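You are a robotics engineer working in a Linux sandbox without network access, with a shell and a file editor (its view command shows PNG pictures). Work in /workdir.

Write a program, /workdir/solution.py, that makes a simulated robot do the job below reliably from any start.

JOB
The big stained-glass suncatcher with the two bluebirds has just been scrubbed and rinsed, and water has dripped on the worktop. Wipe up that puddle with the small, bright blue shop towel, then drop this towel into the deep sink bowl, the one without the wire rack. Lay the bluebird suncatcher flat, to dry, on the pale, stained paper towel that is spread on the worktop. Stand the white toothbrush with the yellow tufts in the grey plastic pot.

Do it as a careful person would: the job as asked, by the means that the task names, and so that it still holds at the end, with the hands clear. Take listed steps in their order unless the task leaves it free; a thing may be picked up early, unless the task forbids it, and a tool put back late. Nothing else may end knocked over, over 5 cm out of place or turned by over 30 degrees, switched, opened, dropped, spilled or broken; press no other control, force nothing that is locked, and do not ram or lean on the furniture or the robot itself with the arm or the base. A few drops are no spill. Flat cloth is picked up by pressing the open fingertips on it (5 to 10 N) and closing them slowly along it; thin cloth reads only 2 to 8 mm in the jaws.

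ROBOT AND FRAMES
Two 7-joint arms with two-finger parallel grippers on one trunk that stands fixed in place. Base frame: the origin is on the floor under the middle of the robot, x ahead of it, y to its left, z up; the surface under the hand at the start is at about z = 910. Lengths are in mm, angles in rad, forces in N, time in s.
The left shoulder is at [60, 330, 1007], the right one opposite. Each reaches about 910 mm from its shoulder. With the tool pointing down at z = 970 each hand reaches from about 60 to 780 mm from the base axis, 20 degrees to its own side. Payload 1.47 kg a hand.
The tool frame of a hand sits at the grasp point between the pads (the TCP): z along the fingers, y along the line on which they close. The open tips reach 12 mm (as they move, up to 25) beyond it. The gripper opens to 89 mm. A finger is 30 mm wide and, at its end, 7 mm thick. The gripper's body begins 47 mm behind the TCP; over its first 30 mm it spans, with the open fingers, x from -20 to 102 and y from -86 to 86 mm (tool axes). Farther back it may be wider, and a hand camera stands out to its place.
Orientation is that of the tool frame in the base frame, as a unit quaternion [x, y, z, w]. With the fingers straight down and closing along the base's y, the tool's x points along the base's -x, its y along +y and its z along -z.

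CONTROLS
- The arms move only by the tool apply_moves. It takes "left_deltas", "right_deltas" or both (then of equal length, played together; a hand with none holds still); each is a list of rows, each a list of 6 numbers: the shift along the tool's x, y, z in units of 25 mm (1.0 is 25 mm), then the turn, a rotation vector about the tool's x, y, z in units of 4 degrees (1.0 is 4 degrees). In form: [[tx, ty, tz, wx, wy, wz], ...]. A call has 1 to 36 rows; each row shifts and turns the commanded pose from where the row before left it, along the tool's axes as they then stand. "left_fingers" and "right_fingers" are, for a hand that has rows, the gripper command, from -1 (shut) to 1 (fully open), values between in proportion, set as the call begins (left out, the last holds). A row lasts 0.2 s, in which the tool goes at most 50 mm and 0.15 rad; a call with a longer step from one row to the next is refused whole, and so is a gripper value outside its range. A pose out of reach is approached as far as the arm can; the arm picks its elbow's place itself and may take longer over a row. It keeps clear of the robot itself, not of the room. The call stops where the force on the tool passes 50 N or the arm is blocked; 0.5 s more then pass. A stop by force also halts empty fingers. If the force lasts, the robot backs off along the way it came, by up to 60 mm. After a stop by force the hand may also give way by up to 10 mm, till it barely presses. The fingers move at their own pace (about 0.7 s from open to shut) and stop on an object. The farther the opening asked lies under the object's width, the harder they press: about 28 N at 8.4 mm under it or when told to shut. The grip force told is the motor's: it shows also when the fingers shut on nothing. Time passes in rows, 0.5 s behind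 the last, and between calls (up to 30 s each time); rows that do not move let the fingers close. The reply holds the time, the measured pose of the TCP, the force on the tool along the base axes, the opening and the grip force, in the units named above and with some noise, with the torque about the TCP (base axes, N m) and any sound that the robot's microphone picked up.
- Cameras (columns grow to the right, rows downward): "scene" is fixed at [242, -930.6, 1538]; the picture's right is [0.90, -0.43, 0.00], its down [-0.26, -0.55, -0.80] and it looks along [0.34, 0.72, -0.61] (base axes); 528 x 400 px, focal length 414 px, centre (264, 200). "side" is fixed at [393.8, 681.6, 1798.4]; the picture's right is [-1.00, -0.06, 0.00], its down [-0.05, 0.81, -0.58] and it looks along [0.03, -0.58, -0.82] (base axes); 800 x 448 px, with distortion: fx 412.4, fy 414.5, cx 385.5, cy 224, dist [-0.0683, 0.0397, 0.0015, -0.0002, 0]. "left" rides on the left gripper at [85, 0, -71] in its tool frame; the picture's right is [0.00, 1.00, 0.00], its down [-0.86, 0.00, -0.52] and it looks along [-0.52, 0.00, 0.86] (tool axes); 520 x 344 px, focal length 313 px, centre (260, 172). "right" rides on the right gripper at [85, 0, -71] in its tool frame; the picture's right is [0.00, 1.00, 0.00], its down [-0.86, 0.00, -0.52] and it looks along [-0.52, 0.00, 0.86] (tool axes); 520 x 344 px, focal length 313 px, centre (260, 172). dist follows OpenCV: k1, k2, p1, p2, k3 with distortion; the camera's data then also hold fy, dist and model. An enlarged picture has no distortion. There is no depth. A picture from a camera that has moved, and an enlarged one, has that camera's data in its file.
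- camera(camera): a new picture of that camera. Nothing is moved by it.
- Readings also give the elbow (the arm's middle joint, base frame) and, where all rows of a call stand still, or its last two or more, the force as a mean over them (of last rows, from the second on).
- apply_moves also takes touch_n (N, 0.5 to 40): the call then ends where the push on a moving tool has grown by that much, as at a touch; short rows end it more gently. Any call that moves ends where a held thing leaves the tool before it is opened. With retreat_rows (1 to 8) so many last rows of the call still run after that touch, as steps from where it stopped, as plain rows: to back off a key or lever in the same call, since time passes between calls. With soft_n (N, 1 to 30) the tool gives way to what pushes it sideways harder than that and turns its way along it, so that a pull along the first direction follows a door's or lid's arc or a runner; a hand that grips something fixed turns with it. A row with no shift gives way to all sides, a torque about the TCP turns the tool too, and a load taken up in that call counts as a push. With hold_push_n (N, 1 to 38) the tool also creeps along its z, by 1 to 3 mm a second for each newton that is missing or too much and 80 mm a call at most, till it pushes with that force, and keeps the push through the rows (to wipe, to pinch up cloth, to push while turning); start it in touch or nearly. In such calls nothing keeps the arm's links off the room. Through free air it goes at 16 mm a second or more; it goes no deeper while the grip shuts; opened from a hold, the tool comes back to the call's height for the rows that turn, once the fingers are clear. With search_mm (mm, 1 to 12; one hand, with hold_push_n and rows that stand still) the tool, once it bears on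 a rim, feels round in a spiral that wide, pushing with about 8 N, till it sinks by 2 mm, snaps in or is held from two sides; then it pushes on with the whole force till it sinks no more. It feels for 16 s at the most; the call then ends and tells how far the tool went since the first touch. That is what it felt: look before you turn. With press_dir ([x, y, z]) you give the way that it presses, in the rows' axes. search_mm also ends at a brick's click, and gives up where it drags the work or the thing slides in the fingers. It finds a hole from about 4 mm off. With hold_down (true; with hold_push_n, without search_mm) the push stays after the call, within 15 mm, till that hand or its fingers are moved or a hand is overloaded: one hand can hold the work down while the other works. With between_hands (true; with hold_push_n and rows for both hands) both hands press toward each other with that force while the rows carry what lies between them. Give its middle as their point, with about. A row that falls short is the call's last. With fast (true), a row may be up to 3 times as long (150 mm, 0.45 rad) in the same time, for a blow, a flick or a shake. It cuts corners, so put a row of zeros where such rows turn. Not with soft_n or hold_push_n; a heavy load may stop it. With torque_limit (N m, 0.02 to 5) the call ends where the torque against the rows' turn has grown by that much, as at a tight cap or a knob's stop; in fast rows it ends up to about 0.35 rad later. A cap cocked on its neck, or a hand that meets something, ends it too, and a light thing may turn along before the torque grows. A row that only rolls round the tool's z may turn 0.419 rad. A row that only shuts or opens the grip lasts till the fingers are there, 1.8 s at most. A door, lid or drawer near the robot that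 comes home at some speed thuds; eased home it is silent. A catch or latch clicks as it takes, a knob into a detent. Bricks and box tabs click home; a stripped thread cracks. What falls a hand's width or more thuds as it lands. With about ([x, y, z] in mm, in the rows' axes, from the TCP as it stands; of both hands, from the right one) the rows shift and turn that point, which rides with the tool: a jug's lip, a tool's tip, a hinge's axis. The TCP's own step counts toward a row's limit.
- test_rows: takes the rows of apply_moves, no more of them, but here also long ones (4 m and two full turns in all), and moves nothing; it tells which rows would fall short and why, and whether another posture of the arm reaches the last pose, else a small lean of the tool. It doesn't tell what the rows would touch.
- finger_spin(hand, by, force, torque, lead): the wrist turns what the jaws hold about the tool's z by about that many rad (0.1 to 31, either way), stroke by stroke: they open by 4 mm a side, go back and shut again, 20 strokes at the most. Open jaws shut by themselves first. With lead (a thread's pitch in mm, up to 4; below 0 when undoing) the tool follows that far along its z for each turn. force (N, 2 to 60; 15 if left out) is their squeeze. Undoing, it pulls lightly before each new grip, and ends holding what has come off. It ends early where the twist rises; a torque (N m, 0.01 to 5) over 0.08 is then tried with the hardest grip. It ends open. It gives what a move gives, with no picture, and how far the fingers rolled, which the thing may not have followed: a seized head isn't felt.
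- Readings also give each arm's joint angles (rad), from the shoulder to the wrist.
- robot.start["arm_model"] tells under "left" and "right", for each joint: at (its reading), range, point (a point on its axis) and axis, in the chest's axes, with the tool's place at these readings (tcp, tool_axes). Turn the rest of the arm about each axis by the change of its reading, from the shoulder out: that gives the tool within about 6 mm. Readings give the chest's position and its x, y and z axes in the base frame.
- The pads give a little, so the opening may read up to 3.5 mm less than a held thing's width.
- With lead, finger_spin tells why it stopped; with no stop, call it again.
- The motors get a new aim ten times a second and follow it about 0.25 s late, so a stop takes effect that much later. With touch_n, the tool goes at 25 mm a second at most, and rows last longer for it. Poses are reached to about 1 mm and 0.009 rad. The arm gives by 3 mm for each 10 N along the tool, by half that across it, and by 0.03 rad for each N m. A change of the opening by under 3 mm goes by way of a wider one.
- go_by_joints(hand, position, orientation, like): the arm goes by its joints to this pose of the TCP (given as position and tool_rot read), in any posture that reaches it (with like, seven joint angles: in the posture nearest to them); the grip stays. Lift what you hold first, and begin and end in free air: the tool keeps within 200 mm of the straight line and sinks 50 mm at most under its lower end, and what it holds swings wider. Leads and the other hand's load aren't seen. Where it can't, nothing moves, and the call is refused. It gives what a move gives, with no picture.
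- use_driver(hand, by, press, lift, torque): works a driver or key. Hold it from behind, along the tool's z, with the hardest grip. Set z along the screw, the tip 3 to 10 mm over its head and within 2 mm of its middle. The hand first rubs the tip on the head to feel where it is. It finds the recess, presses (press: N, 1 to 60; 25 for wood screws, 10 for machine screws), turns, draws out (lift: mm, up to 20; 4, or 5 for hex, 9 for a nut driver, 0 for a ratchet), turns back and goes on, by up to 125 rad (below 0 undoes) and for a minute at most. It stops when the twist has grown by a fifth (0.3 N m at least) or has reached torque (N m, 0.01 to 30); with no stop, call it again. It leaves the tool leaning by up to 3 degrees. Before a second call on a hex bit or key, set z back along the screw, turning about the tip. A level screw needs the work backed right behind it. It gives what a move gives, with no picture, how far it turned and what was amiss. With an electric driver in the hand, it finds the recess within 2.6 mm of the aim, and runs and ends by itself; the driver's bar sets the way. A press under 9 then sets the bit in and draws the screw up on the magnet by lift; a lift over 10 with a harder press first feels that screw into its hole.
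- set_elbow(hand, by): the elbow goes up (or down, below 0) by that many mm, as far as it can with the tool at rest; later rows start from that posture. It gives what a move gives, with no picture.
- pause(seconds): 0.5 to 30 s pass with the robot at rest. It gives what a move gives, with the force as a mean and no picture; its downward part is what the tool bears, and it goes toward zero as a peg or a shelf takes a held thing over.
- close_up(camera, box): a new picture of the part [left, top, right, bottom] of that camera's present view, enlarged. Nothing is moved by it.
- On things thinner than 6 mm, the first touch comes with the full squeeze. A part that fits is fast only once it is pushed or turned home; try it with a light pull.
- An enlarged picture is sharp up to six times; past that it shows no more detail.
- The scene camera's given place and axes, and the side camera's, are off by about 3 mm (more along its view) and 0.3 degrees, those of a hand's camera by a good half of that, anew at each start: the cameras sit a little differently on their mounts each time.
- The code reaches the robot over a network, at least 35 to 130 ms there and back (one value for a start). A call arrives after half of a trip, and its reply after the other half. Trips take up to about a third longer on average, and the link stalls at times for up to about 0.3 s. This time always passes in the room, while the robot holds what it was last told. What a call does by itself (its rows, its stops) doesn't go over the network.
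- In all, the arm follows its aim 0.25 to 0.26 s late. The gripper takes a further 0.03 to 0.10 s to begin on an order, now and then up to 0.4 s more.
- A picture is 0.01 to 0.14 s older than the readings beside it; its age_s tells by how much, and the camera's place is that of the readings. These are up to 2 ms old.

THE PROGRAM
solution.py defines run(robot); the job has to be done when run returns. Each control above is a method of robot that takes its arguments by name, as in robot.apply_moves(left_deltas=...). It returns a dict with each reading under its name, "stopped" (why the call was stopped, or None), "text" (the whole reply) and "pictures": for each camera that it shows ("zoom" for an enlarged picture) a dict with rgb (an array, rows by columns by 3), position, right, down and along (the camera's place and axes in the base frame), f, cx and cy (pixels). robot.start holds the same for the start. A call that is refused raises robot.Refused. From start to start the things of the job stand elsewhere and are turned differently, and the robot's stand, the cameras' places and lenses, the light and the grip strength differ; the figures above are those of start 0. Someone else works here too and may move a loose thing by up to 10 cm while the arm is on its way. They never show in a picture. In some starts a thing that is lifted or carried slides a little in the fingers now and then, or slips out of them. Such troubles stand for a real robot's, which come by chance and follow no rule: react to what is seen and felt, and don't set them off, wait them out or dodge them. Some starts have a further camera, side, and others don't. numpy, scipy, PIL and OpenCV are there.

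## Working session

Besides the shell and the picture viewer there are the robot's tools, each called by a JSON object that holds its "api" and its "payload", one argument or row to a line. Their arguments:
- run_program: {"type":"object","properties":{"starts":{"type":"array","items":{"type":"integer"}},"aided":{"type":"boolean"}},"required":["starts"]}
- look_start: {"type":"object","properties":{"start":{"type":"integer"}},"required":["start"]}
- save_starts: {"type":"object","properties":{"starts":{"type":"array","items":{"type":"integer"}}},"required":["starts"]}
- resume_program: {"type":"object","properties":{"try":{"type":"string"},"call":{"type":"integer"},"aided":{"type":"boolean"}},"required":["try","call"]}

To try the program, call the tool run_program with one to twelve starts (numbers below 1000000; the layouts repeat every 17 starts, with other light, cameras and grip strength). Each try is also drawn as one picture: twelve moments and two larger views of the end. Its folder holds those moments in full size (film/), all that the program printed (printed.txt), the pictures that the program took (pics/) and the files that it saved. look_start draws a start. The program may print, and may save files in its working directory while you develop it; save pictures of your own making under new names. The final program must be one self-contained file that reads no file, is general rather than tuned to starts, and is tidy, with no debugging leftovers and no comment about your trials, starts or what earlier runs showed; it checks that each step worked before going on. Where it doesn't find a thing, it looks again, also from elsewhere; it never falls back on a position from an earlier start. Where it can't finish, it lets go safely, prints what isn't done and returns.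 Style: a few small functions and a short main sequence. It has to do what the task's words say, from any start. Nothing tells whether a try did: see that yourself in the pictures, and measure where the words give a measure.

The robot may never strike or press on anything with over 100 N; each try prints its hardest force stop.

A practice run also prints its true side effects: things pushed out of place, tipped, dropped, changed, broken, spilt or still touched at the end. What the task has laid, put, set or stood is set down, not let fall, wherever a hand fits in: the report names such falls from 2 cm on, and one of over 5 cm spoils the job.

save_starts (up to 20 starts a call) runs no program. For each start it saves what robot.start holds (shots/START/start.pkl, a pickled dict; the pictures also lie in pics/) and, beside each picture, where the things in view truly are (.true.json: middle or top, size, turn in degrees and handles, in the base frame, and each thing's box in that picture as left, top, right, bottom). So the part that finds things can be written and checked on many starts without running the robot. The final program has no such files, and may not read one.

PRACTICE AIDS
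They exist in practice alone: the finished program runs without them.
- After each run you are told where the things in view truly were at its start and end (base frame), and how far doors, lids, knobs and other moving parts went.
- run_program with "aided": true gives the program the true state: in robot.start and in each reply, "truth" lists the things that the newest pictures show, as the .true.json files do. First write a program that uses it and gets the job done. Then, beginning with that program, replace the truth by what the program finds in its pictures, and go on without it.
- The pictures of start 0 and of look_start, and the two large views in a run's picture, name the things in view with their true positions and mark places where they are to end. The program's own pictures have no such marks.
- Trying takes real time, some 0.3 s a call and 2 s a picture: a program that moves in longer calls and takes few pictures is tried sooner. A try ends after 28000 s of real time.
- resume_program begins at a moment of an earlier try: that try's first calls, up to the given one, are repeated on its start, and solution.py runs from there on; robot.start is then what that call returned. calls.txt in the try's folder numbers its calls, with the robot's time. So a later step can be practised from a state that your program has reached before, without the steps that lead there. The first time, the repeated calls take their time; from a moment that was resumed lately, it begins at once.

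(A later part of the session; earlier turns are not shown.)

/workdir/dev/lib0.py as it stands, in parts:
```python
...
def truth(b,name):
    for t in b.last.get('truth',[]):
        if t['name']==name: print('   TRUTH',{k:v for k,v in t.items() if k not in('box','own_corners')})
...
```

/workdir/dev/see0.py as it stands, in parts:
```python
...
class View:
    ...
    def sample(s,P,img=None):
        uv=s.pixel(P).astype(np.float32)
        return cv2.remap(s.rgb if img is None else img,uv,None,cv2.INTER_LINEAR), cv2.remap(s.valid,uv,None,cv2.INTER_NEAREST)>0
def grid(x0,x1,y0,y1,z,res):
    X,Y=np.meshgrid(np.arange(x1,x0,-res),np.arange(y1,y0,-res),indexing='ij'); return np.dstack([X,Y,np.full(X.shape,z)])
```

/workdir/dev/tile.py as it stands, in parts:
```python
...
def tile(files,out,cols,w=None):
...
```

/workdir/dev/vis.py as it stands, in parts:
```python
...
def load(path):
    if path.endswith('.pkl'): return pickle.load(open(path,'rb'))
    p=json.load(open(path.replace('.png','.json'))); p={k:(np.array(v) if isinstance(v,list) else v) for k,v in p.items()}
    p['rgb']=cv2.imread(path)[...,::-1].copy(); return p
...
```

View /workdir/view/a.png

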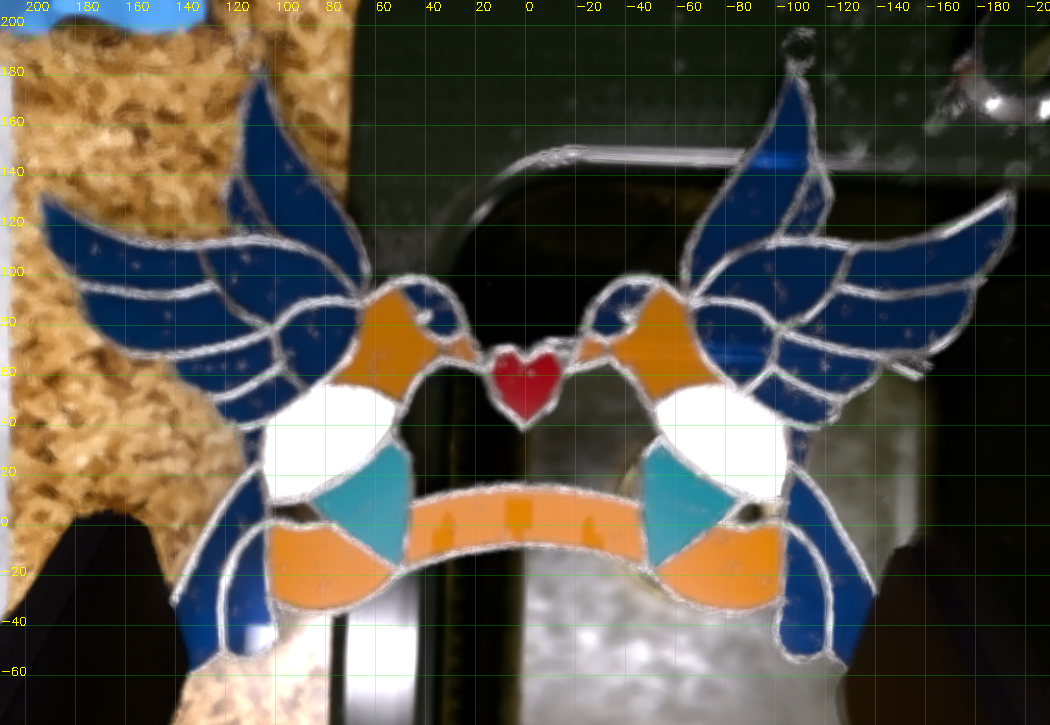

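```bash
cd /workdir; ls; ls dev runs; cat dev/lib0.py
```

```text
dev
mont.py
pics
runs
shots
solution.py
start0
summ.py
view
dev:
e1.py
e2.py
e3.py
e4.py
e5.py
e6.py
e7.py
e8.py
fing.py
lib0.py
see0.py
show.py
stats.py
t1.py
t2.py
tile.py
vis.py

runs:
002_start0
003_start0
004_start0
005_start0
006_start0
007_start0
008_start0
009_start14
009_start16
009_start2
009_start7
010_start17
010_start18
010_start19
010_start20
010_start22
010_start24
010_start26
010_start27
010_start28
010_start30
010_start31
010_start33
import numpy as np, cv2, pickle, time
from scipy.spatial.transform import Rotation as Rot

def unit(v):
    v=np.asarray(v,float); return v/np.linalg.norm(v)
def axes(z,x):
    z=unit(z); x=np.asarray(x,float); x=unit(x-z*(x@z)); return np.column_stack([x,np.cross(z,x),z])
def lean(head,tilt,roll=0):
    """fingers lean out towards heading by tilt (deg); camera on the far side at roll 0"""
    h,t=np.radians([head,tilt]); d=np.array([np.cos(h),np.sin(h),0]); up=np.array([0,0,1.])
    return axes(d*np.sin(t)-up*np.cos(t), d*np.cos(t)+up*np.sin(t))@Rot.from_euler('z',roll,degrees=True).as_matrix()
class B:
    def __init__(s,robot):
        s.r=robot; s.last=robot.start; s.n=0; s.cmd={}
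        if 'left_position' not in s.last: s.call('pause',seconds=0.5)
    def pose(s,h):
        return np.array(s.last[h+'_position'],float), Rot.from_quat(s.last[h+'_tool_rot']).as_matrix()
    def rows(s,h,way,step=40,turn=0.12):
        p,R=s.cmd.get(h) or s.pose(h); rows=[]
        for q,Q in way:
            q=np.asarray(q,float); Q=R if Q is None else Q
            w=Rot.from_matrix(R.T@Q).as_rotvec()
            n=max(1,int(np.ceil(max(np.linalg.norm(q-p)/step,np.linalg.norm(w)/turn))))
            d=(q-p)/n; dR=Rot.from_rotvec(w/n).as_matrix()
            for i in range(n):
                rows.append(list(R.T@d/25)+list(np.degrees(w/n)/4)); R=R@dR
            p=q
        s.end=(p,R)
        return rows
    def call(s,name,**k):
        out=getattr(s.r,name)(**k); s.last={**s.last,**out}; return out
    def say(s,h,tag=''):
        l=s.last; p,R=s.pose(h)
        print(tag,'t',l['time'],h,p,'z',R[:,2].round(2),'F',l[h+'_wrist_force'],'T',l[h+'_torque'],'w',l[h+'_width'],'g',l[h+'_grasp_force'],'q',np.round(l[h+'_joint angles'],2),'el',l[h+'_elbow'],'STOP:',(l['stopped'] or '')[:70])
    def go(s,h,way,step=40,turn=0.12,fingers=None,wait=0,**k):
        rows=s.rows(h,way,step,turn)+[[0.]*6]*wait
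        for i in range(0,len(rows),36):
            a={h+'_deltas':[[float(x) for x in r] for r in rows[i:i+36]]}
            if fingers is not None: a[h+'_fingers']=float(fingers)
            out=s.call('apply_moves',**a,**k)
            if out['stopped']: break
        s.cmd[h]=(s.pose(h)[0],s.end[1]) if out['stopped'] or 'hold_push_n' in k else s.end
        s.say(h,'go'); return out
    def joints(s,h,p,R,like=None):
        k={} if like is None else {'like':[float(x) for x in like]}
        out=s.call('go_by_joints',hand=h,position=[float(x) for x in p],orientation=[float(x) for x in Rot.from_matrix(R).as_quat()],**k)
        s.cmd[h]=(np.array(p,float),R); s.say(h,'joints'); return out
    def pic(s,cam,name=None,box=None):
        out=s.r.camera(camera=cam) if box is None else s.r.close_up(camera=cam,box=box)
        p=out['pictures'][cam if box is None else 'zoom']
        if name: pickle.dump(p,open(name+'.pkl','wb'))
        return p
def opening(mm): return mm/89*2-1

def truth(b,name):
    for t in b.last.get('truth',[]):
        if t['name']==name: print('   TRUTH',{k:v for k,v in t.items() if k not in('box','own_corners')})
def down(b,h): return [float(x) for x in b.pose(h)[1].T@[0,0,-1]]
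def fine(b,h,p,R,**k):
    b.go(h,[(p,R)],wait=1,**k)
    for i in range(2):
        e=np.array(p)-b.pose(h)[0]
        if np.linalg.norm(e)<0.9: break
        b.go(h,[(b.cmd[h][0]+e,None)],wait=1)
def sun(b,cam='right'):
    b.call('camera',camera=cam); truth(b,'bluebird suncatcher')
```

```bash
cd /workdir; cat dev/vis.py dev/see0.py dev/t1.py dev/show.py dev/tile.py; cat solution.py | tail -80
```

```text
import numpy as np, cv2, json, pickle
def load(path):
    if path.endswith('.pkl'): return pickle.load(open(path,'rb'))
    p=json.load(open(path.replace('.png','.json'))); p={k:(np.array(v) if isinstance(v,list) else v) for k,v in p.items()}
    p['rgb']=cv2.imread(path)[...,::-1].copy(); return p
def project(p,P):
    d=np.asarray(P,float)-p['position']; z=d@p['along']; x=d@p['right']/z; y=d@p['down']/z
    if 'dist' in p:
        k1,k2,p1,p2,k3=p['dist']; r=x*x+y*y; g=1+k1*r+k2*r*r+k3*r**3
        x,y=x*g+2*p1*x*y+p2*(r+2*x*x), y*g+p1*(r+2*y*y)+2*p2*x*y
    return np.stack([p['cx']+p['f']*x-0.5,p['cy']+p.get('fy',p['f'])*y-0.5],-1)
def ortho(p,x0,x1,y0,y1,z,res=1.,grid=0):
    """up = +x, left = +y"""
    X,Y=np.meshgrid(np.arange(x1,x0,-res),np.arange(y1,y0,-res),indexing='ij')
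    uv=project(p,np.stack([X,Y,np.full_like(X,z,dtype=float)],-1)).astype(np.float32)
    im=cv2.remap(p['rgb'],uv[...,0],uv[...,1],cv2.INTER_CUBIC)[...,::-1].copy()
    if grid:
        o=im.copy()
        for x in range(int(np.ceil(x0/grid)*grid),int(x1),grid):
            r=int((x1-x)/res); cv2.line(o,(0,r),(im.shape[1],r),(0,255,0),1); cv2.putText(im,str(x),(0,r),0,.4,(0,255,255),1);cv2.putText(o,str(x),(0,r),0,.4,(0,255,255),1)
        for y in range(int(np.ceil(y0/grid)*grid),int(y1),grid):
            c=int((y1-y)/res); cv2.line(o,(c,0),(c,im.shape[0]),(0,255,0),1); cv2.putText(im,str(y),(c,10),0,.4,(0,255,255),1);cv2.putText(o,str(y),(c,10),0,.4,(0,255,255),1)
        im=cv2.addWeighted(im,.7,o,.3,0)
    return im
import numpy as np, cv2
from scipy import ndimage
TOP=910.
GRANITE=np.array([140.,105.,60.])
FINGER=np.array([[92,216],[130,216],[147,280],[136,344],[16,344]])
class View:
    def __init__(s,pic):
        s.eye=np.array(pic['position'],float); s.frame=np.array([pic['right'],pic['down'],pic['along']],float)
        s.f=pic['f']; s.centre=np.array([pic['cx'],pic['cy']])-0.5
        rgb=np.asarray(pic['rgb']); soft=cv2.blur(rgb,(5,5)); h,sat,val=cv2.split(cv2.cvtColor(soft,cv2.COLOR_RGB2HSV))
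        g=(h>8)&(h<25)&(sat>70)&(sat<200)&(val>70)
        gain=GRANITE/np.median(soft[g],0) if g.mean()>0.08 else np.ones(3)
        s.rgb=(rgb*gain).astype(np.float32)
        m=np.ones(rgb.shape[:2],np.uint8); cv2.fillPoly(m,[FINGER,FINGER*[-1,1]+[520,0]],0); s.valid=m
    def pixel(s,P):
        c=(np.asarray(P,float)-s.eye)@s.frame.T
        return np.where(c[...,2:]>1,s.centre+s.f*c[...,:2]/np.maximum(c[...,2:],1),-1e3)
    def sample(s,P,img=None):
        uv=s.pixel(P).astype(np.float32)
        return cv2.remap(s.rgb if img is None else img,uv,None,cv2.INTER_LINEAR), cv2.remap(s.valid,uv,None,cv2.INTER_NEAREST)>0
def grid(x0,x1,y0,y1,z,res):
    X,Y=np.meshgrid(np.arange(x1,x0,-res),np.arange(y1,y0,-res),indexing='ij'); return np.dstack([X,Y,np.full(X.shape,z)])
import sys,glob; sys.path.insert(0,'dev')
from vis import load
from see0 import *
from tile import tile
out=[]
for d in ['runs/010_start22','runs/010_start27']:
    V=[View(load(f'{d}/{n}.pkl')) for n in ['start_left','start_right']+[f'sv_{h}{k}' for h in ('left','right') for k in range(4)]]
    G=grid(180,1020,-1000,800,TOP,2.)
    S=[v.sample(G) for v in V]
    I=np.array([s[0] for s in S]); M=np.array([s[1] for s in S])
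    B=np.array([cv2.GaussianBlur(i,(0,0),2.5) for i in I])
    grey=B[...,2]/(B[...,0]+1)
    grey[~M]=9
    k=grey.argmin(0)
    best=np.take_along_axis(I,k[None,...,None],0)[0]*M.any(0)[...,None]
    g=np.clip((grey.min(0)-0.35)*500,0,255)
    out+=[np.clip(best[...,::-1],0,255).astype(np.uint8),cv2.applyColorMap(g.astype(np.uint8),cv2.COLORMAP_JET)]
tile(out,'view/a.png',2,800)
import sys; sys.path.insert(0,'dev')
from vis import *
from tile import tile
d=sys.argv[1]
tile([load(f'{d}/{n}.pkl')['rgb'][...,::-1].copy() for n in sys.argv[4:]],'view/a.png',int(sys.argv[2]),int(sys.argv[3]))
import sys,cv2,numpy as np
def tile(files,out,cols,w=None):
    ims=[cv2.imread(f) if isinstance(f,str) else f for f in files]
    w=w or max(i.shape[1] for i in ims)
    ims=[cv2.resize(i,(w,int(i.shape[0]*w/i.shape[1])),interpolation=cv2.INTER_AREA if i.shape[1]>w else cv2.INTER_CUBIC) for i in ims]
    rows=[]
    for k in range(0,len(ims),cols):
        r=ims[k:k+cols]; h=max(i.shape[0] for i in r)
        r=[np.pad(i,((0,h-i.shape[0]),(0,0),(0,0))) for i in r]
        r+= [np.zeros_like(r[0])]*(cols-len(r))
        rows.append(np.hstack(r))
    cv2.imwrite(out,np.vstack(rows))
if __name__=='__main__':
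    tile(sys.argv[4:],sys.argv[1],int(sys.argv[2]),int(sys.argv[3]))
        return np.array(s.last[h+'_position'],float), Rot.from_quat(s.last[h+'_tool_rot']).as_matrix()
    def rows(s,h,way,step=40,turn=0.12):
        p,R=s.cmd.get(h) or s.pose(h); rows=[]
        for q,Q in way:
            q=np.asarray(q,float); Q=R if Q is None else Q
            w=Rot.from_matrix(R.T@Q).as_rotvec()
            n=max(1,int(np.ceil(max(np.linalg.norm(q-p)/step,np.linalg.norm(w)/turn))))
            d=(q-p)/n; dR=Rot.from_rotvec(w/n).as_matrix()
            for i in range(n):
                rows.append(list(R.T@d/25)+list(np.degrees(w/n)/4)); R=R@dR
            p=q
        s.end=(p,R)
        return rows
    def call(s,name,**k):
        out=getattr(s.r,name)(**k); s.last={**s.last,**out}; return out
    def say(s,h,tag=''):
        l=s.last; p,R=s.pose(h)
        print(tag,'t',l['time'],h,p,'z',R[:,2].round(2),'F',l[h+'_wrist_force'],'T',l[h+'_torque'],'w',l[h+'_width'],'g',l[h+'_grasp_force'],'q',np.round(l[h+'_joint angles'],2),'el',l[h+'_elbow'],'STOP:',(l['stopped'] or '')[:70])
    def go(s,h,way,step=40,turn=0.12,fingers=None,wait=0,**k):
        rows=s.rows(h,way,step,turn)+[[0.]*6]*wait
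        for i in range(0,len(rows),36):
            a={h+'_deltas':[[float(x) for x in r] for r in rows[i:i+36]]}
            if fingers is not None: a[h+'_fingers']=float(fingers)
            out=s.call('apply_moves',**a,**k)
            if out['stopped']: break
        s.cmd[h]=(s.pose(h)[0],s.end[1]) if out['stopped'] or 'hold_push_n' in k else s.end
        (out['stopped'] or np.linalg.norm(s.pose(h)[0]-s.end[0])>8) and s.say(h,'go'); return out
    def joints(s,h,p,R,like=None):
        k={} if like is None else {'like':[float(x) for x in like]}
        out=s.call('go_by_joints',hand=h,position=[float(x) for x in p],orientation=[float(x) for x in Rot.from_matrix(R).as_quat()],**k)
        s.cmd[h]=(np.array(p,float),R); return out
    def pic(s,cam,name=None,box=None):
        out=s.r.camera(camera=cam) if box is None else s.r.close_up(camera=cam,box=box)
        p=out['pictures'][cam if box is None else 'zoom']
        if name: pickle.dump(p,open(name+'.pkl','wb'))
        return p
def opening(mm): return mm/89*2-1

def truth(b,name):
    for t in b.last.get('truth',[]):
        if t['name']==name: print('   TRUTH',{k:v for k,v in t.items() if k not in('box','own_corners')})
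def down(b,h): return [float(x) for x in b.pose(h)[1].T@[0,0,-1]]
def fine(b,h,p,R,**k):
    b.go(h,[(p,R)],wait=1,**k)
    for i in range(2):
        e=np.array(p)-b.pose(h)[0]
        if np.linalg.norm(e)<0.9: break
        b.go(h,[(b.cmd[h][0]+e,None)],wait=1)
def sun(b,cam='right'):
    b.call('camera',camera=cam); truth(b,'bluebird suncatcher')
HOME=[-0.1,-0.8,0.2,2.1,0.1,1.25,0.1]
def run(robot):
    b=B(robot); T={}
    def note(out):
        for t in out.get('truth',[]): T[t['name']+('_top' if 'top' in t else '')]=t
    def pic(h,n):
        out=robot.camera(camera=h); note(out); pickle.dump(out['pictures'][h],open(n+'.pkl','wb'))
    note(robot.start)
    for h in ('left','right'): pickle.dump(robot.start['pictures'][h],open('start_'+h+'.pkl','wb'))
    def cam_at(h,c,R): b.go(h,[(np.array(c)-R@[85,0,-71],R)],wait=1)
    for h,s in (('left',1),('right',-1)):
        b.joints(h,[400,s*300,1250],lean(0,31),HOME)
    for h,s in (('left',1),('right',-1)):
        for k,(x,y,t) in enumerate([(490,130,52),(380,130,29),(380,430,29),(490,430,52)]):
            cam_at(h,[x,s*y,1390],lean(0,t)); pic(h,f'sv_{h}{k}')
        b.go(h,[([380,s*430,1250],lean(0,31))])
    c=np.array(T['bluebird suncatcher']['centre']); o=c-[663,-282,923]; o[2]=0
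    h='right'
    cam_at(h,o+[600,-282,1290],lean(0,40)); pic(h,'sun_top')
    b.go(h,[(o+[560,-250,1100],lean(-45,25)),(o+[595,-284,1020],lean(-88,25))],wait=1); pic(h,'sun_near')
    b.go(h,[(o+[450,-200,1150],lean(0,31))])
    if o[1]>90:
        b.go(h,[([380,-430,1250],lean(0,31))]); h='left'
    cam_at(h,o+[700,-64,1200],lean(0,55)); pic(h,'towel')
    cam_at(h,o+[470,0,1180],lean(0,10)); pic(h,'puddle')
    if h=='right': b.go(h,[([380,-430,1250],lean(0,31))]); h='left'
    cam_at(h,o+[440,140,1190],lean(0,15)); pic(h,'brush')
    p=np.array(T['brush pot']['centre']); p[2]=1260; p[0]=max(p[0]-30,340)
    cam_at(h,p,lean(0,31)); pic(h,'pot')
    pickle.dump(T,open('truth.pkl','wb'))
```

View /workdir/start0/pics/000_scene.png

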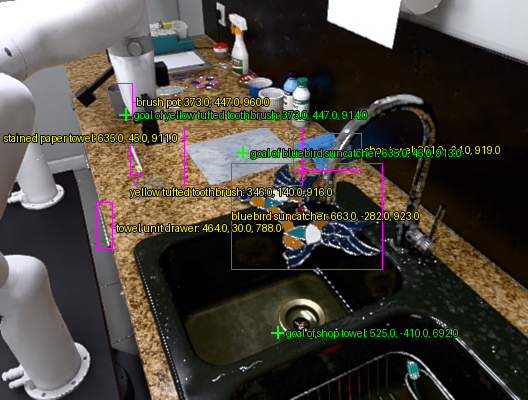

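```bash
cd /workdir; python dev/show.py runs/010_start22 4 400 sv_left0 sv_left1 sv_left2 sv_left3 sv_right0 sv_right1 sv_right2 sv_right3 sun_top sun_near towel puddle brush pot start_left start_right; python -c "
import pickle
T=pickle.load(open('runs/010_start22/truth.pkl','rb'))
for k,t in T.items(): print(k,{a:b for a,b in t.items() if a not in ('box','own_corners','name')})
"
```

```text
shop towel {'centre': [861.0, -64.0, 919.0], 'corners': [[934.0, -127.0, 937.0], [931.0, 10.0, 925.0], [791.0, 14.0, 916.0], [796.0, -148.0, 922.0]], 'top_z': 937.0, 'lies_open': 0.82}
deep sink bowl_top {'top': [525.0, -410.0, 692.0], 'size': [233.0, 348.0], 'yaw': -90.0}
bluebird suncatcher {'centre': [663.0, -282.0, 923.0], 'size': [391.0, 262.0, 5.0], 'yaw': -88.0, 'tilt': 0, 'foot_top_z': [920.0, 925.0]}
stained paper towel {'centre': [635.0, 45.0, 911.0], 'corners': [[777.0, -65.0, 912.0], [771.0, 162.0, 911.0], [493.0, 155.0, 910.0], [499.0, -72.0, 911.0]], 'top_z': 912.0, 'lies_open': 1.0}
yellow tufted toothbrush {'centre': [346.0, 140.0, 916.0], 'size': [12.0, 18.0, 159.0], 'yaw': -91.0, 'tilt': 89, 'foot_top_z': [909.0, 922.0]}
brush pot_top {'top': [488.0, 219.0, 914.0], 'size': [39.0, 39.0], 'yaw': 34.0}
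brush pot {'centre': [488.0, 219.0, 960.0], 'size': [74.0, 72.0, 100.0], 'yaw': 34.0, 'tilt': 0, 'foot_top_z': [910.0, 1010.0]}
mixer tap spout {'centre': [702.0, -475.0, 1188.0], 'handles': [[580.0, -475.0, 1143.0]], 'moves': 'turns', 'axis': [0.0, 0.0, 1.0], 'pivot': [790.0, -475.0, 1010.0], 'now': 0.0, 'shut_open': [0.0, 60.0]}
polish bottle cap {'centre': [880.0, 130.0, 1053.0], 'size': [31.0, 31.0, 16.0], 'yaw': -85.0, 'tilt': 0, 'foot_top_z': [1045.0, 1061.0]}
heart suncatcher {'centre': [543.0, 470.0, 912.0], 'size': [110.0, 107.0, 5.0], 'yaw': -82.0, 'tilt': 0, 'foot_top_z': [910.0, 915.0]}
leaf suncatcher {'centre': [569.0, 584.0, 912.0], 'size': [78.0, 144.0, 5.0], 'yaw': -96.0, 'tilt': 0, 'foot_top_z': [910.0, 915.0]}
star suncatcher {'centre': [697.0, 473.0, 912.0], 'size': [122.0, 128.0, 5.0], 'yaw': -76.0, 'tilt': 0, 'foot_top_z': [910.0, 915.0]}
fresh paper towel {'centre': [875.0, -200.0, 1380.0], 'corners': [[920.0, -313.0, 1397.0], [920.0, -87.0, 1397.0], [810.0, -87.0, 1400.0], [810.0, -313.0, 1400.0]], 'top_z': 1446.0, 'lies_open': 0.51}
tap lever {'centre': [790.0, -535.0, 989.0], 'handles': [[790.0, -540.0, 1055.0]], 'moves': 'turns', 'axis': [0.0, -1.0, 0.0], 'pivot': [790.0, -521.0, 970.0], 'now': 0.0, 'shut_open': [0.0, 40.0]}
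polish bottle {'centre': [880.0, 130.0, 984.0], 'size': [52.0, 52.0, 148.0], 'yaw': -85.0, 'tilt': 0, 'foot_top_z': [910.0, 1058.0]}
patina bottle cap {'centre': [885.0, 200.0, 1053.0], 'size': [31.0, 31.0, 16.0], 'yaw': -100.0, 'tilt': 0, 'foot_top_z': [1045.0, 1061.0]}
patina bottle {'centre': [885.0, 200.0, 984.0], 'size': [52.0, 52.0, 148.0], 'yaw': -100.0, 'tilt': 0, 'foot_top_z': [910.0, 1058.0]}
polish dish {'centre': [860.0, 300.0, 933.0], 'size': [90.0, 88.0, 46.0], 'yaw': -90.0, 'tilt': 0, 'foot_top_z': [910.0, 956.0]}
```

View /workdir/view/a.png

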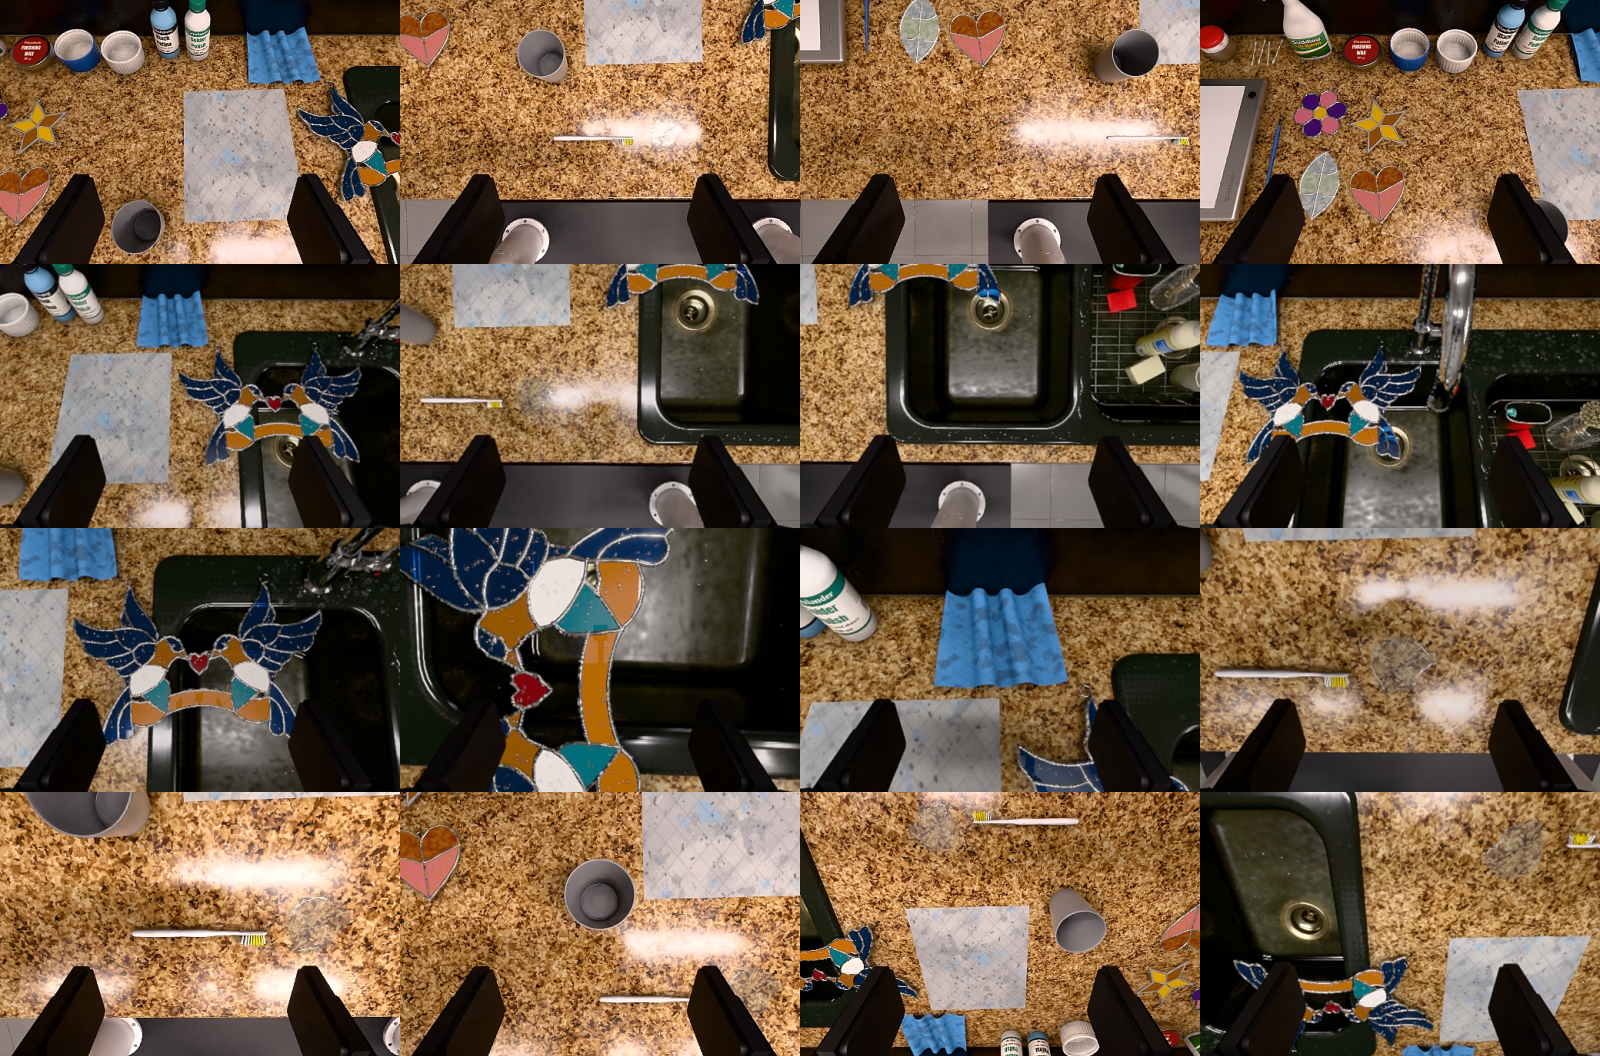

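```bash
cd /workdir; cat > dev/t3.py <<'E'
import sys,glob,pickle,json; sys.path.insert(0,'dev')
from vis import load
import numpy as np,cv2
np.set_printoptions(linewidth=200)
for d in ['runs/010_start22','runs/010_start27','runs/010_start18']:
    for n in ['start_left']+[f'sv_left{k}' for k in range(4)]+['brush','pot','start_right']+[f'sv_right{k}' for k in range(4)]+['sun_top','sun_near','towel','puddle']:
        rgb=load(f'{d}/{n}.pkl')['rgb']; soft=cv2.blur(rgb,(5,5)); h,sat,val=cv2.split(cv2.cvtColor(soft,cv2.COLOR_RGB2HSV))
        g=(h>8)&(h<25)&(sat>70)&(sat<200)&(val>70)
        print(n,round(g.mean(),2),np.median(soft[g],0).astype(int),end=' | ')
    print()
E
python dev/t3.py; ls shots/1 shots/1/pics; python - <<'E'
import json,glob,numpy as np
for s in range(17):
    T={}
    for f in glob.glob(f'/workdir/shots/{s}/pics/*.true.json'):
        j=json.load(open(f)); j=j if isinstance(j,list) else j.get('things',j)
        for t in j:
            if 'centre' in t: T[t['name']]=t
    o=np.array(T['bluebird suncatcher']['centre'][:2])-[663,-282]
    print(s,o,'pot',np.array(T['brush pot']['centre'][:2])-o if 'brush pot' in T else None,'brush',np.array(T['yellow tufted toothbrush']['centre'][:2])-o,T['yellow tufted toothbrush']['yaw'],'paper',np.array(T['stained paper towel']['centre'][:2])-o,'tow',np.array(T['shop towel']['centre'][:2])-o,T['bluebird suncatcher']['yaw'],T.get('mixer tap spout',{}).get('now'))
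E
```

```text
start_left 0.61 [161 112  62] | sv_left0 0.4 [150 104  58] | sv_left1 0.55 [176 124  73] | sv_left2 0.59 [170 120  70] | sv_left3 0.45 [150 104  58] | brush 0.67 [190 137  89] | pot 0.63 [174 123  73] | start_right 0.42 [158 119  72] | sv_right0 0.28 [139 103  59] | sv_right1 0.36 [159 120  74] | sv_right2 0.21 [169 127  80] | sv_right3 0.18 [142 106  62] | sun_top 0.19 [136 101  57] | sun_near 0.05 [158 115  64] | towel 0.26 [133  96  52] | puddle 0.63 [151 115  74] | 
start_left 0.62 [135 111  69] | sv_left0 0.41 [136 112  70] | sv_left1 0.57 [144 120  77] | sv_left2 0.54 [136 114  73] | sv_left3 0.39 [124 103  63] | brush 0.6 [157 131  87] | pot 0.43 [116  95  57] | start_right 0.41 [144 112  69] | sv_right0 0.31 [132 101  60] | sv_right1 0.39 [160 125  79] | sv_right2 0.23 [176 138  91] | sv_right3 0.16 [129  99  58] | sun_top 0.19 [140 108  62] | sun_near 0.05 [149 110  63] | towel 0.27 [127  97  54] | puddle 0.58 [145 114  76] | 
start_left 0.71 [146 107  62] | sv_left0 0.51 [152 112  65] | sv_left1 0.53 [163 121  74] | sv_left2 0.53 [152 112  67] | sv_left3 0.5 [143 105  60] | brush 0.69 [164 123  78] | pot 0.63 [148 109  64] | start_right 0.53 [149 114  70] | sv_right0 0.36 [142 108  64] | sv_right1 0.37 [161 124  78] | sv_right2 0.23 [171 132  86] | sv_right3 0.18 [131  99  59] | sun_top 0.19 [126  95  54] | sun_near 0.05 [140 101  55] | towel 0.26 [121  90  50] | puddle 0.6 [156 121  80] | 
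shots/1:
pics
start.pkl

shots/1/pics:
000_left.json
000_left.png
000_left.true.json
000_right.json
000_right.png
000_right.true.json
000_scene.json
000_scene.png
000_scene.true.json
000_side.json
000_side.png
000_side.true.json
0 [0. 0.] pot [373. 447.] brush [346. 140.] -91.0 paper [635.  45.] tow [861. -64.] -88.0 None
1 [ 50. -50.] pot [365. 476.] brush [346. 140.] -91.0 paper [635.  45.] tow [861. -64.] -88.0 None
2 [0. 0.] pot [427. 193.] brush [346. 140.] -91.0 paper [635.  45.] tow [861. -64.] -88.0 None
3 [0. 0.] pot [564. 302.] brush [346. 140.] -91.0 paper [635.  45.] tow [861. -64.] -88.0 None
4 [0. 0.] pot [600. 243.] brush [346. 140.] -91.0 paper [635.  45.] tow [861. -64.] -88.0 None
5 [0. 0.] pot [488. 219.] brush [346. 140.] -91.0 paper [635.  45.] tow [861. -64.] -88.0 None
6 [ 0. 50.] pot [493. 203.] brush [346. 140.] -91.0 paper [635.  45.] tow [861. -64.] -88.0 None
7 [ 0. 50.] pot [253. 357.] brush [346. 140.] -91.0 paper [635.  45.] tow [861. -64.] -88.0 0.0
8 [0. 0.] pot [403. 348.] brush [346. 140.] -91.0 paper [635.  45.] tow [861. -64.] -88.0 None
9 [  0. -50.] pot None brush [346. 140.] -91.0 paper [635.  45.] tow [861. -64.] -88.0 None
10 [  0. -50.] pot None brush [346. 140.] -91.0 paper [635.  45.] tow [861. -64.] -88.0 None
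11 [50.  0.] pot [631. 262.] brush [346. 140.] -91.0 paper [635.  45.] tow [861. -64.] -88.0 None
12 [0. 0.] pot [657. 264.] brush [346. 140.] -91.0 paper [635.  45.] tow [861. -64.] -88.0 None
13 [  0. -50.] pot [570. 221.] brush [346. 140.] -91.0 paper [635.  45.] tow [861. -64.] -88.0 None
14 [ 50. 150.] pot [446. 268.] brush [346. 140.] -91.0 paper [635.  45.] tow [861. -64.] -88.0 0.0
15 [  0. 100.] pot [342. 311.] brush [346. 140.] -91.0 paper [635.  45.] tow [861. -64.] -88.0 0.0
16 [  50. -250.] pot [411. 375.] brush [346. 140.] -91.0 paper [635.  45.] tow [861. -64.] -88.0 None
```

```bash
cd /workdir; cat > dev/t4.py <<'E'
import sys,glob,pickle; sys.path.insert(0,'dev')
from vis import load
from see0 import *
from tile import tile
out=[]
for d in sorted(glob.glob('runs/010_*'))[:10]:
    T=pickle.load(open(d+'/truth.pkl','rb')); c=T['brush pot']['centre']
    G=grid(c[0]-80,c[0]+80,c[1]-80,c[1]+80,1010,1.)
    row=[]
    for n in ['start_left']+[f'sv_left{k}' for k in range(4)]+['pot']:
        im,m=View(load(f'{d}/{n}.pkl')).sample(G); im=np.clip(im[...,::-1],0,255).astype(np.uint8).copy(); cv2.circle(im,(80,80),1,(0,255,0)); row.append(im)
    out+=row
tile(out,'view/a.png',12,140)
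E
python dev/t4.py
```

```text
(no output)
```

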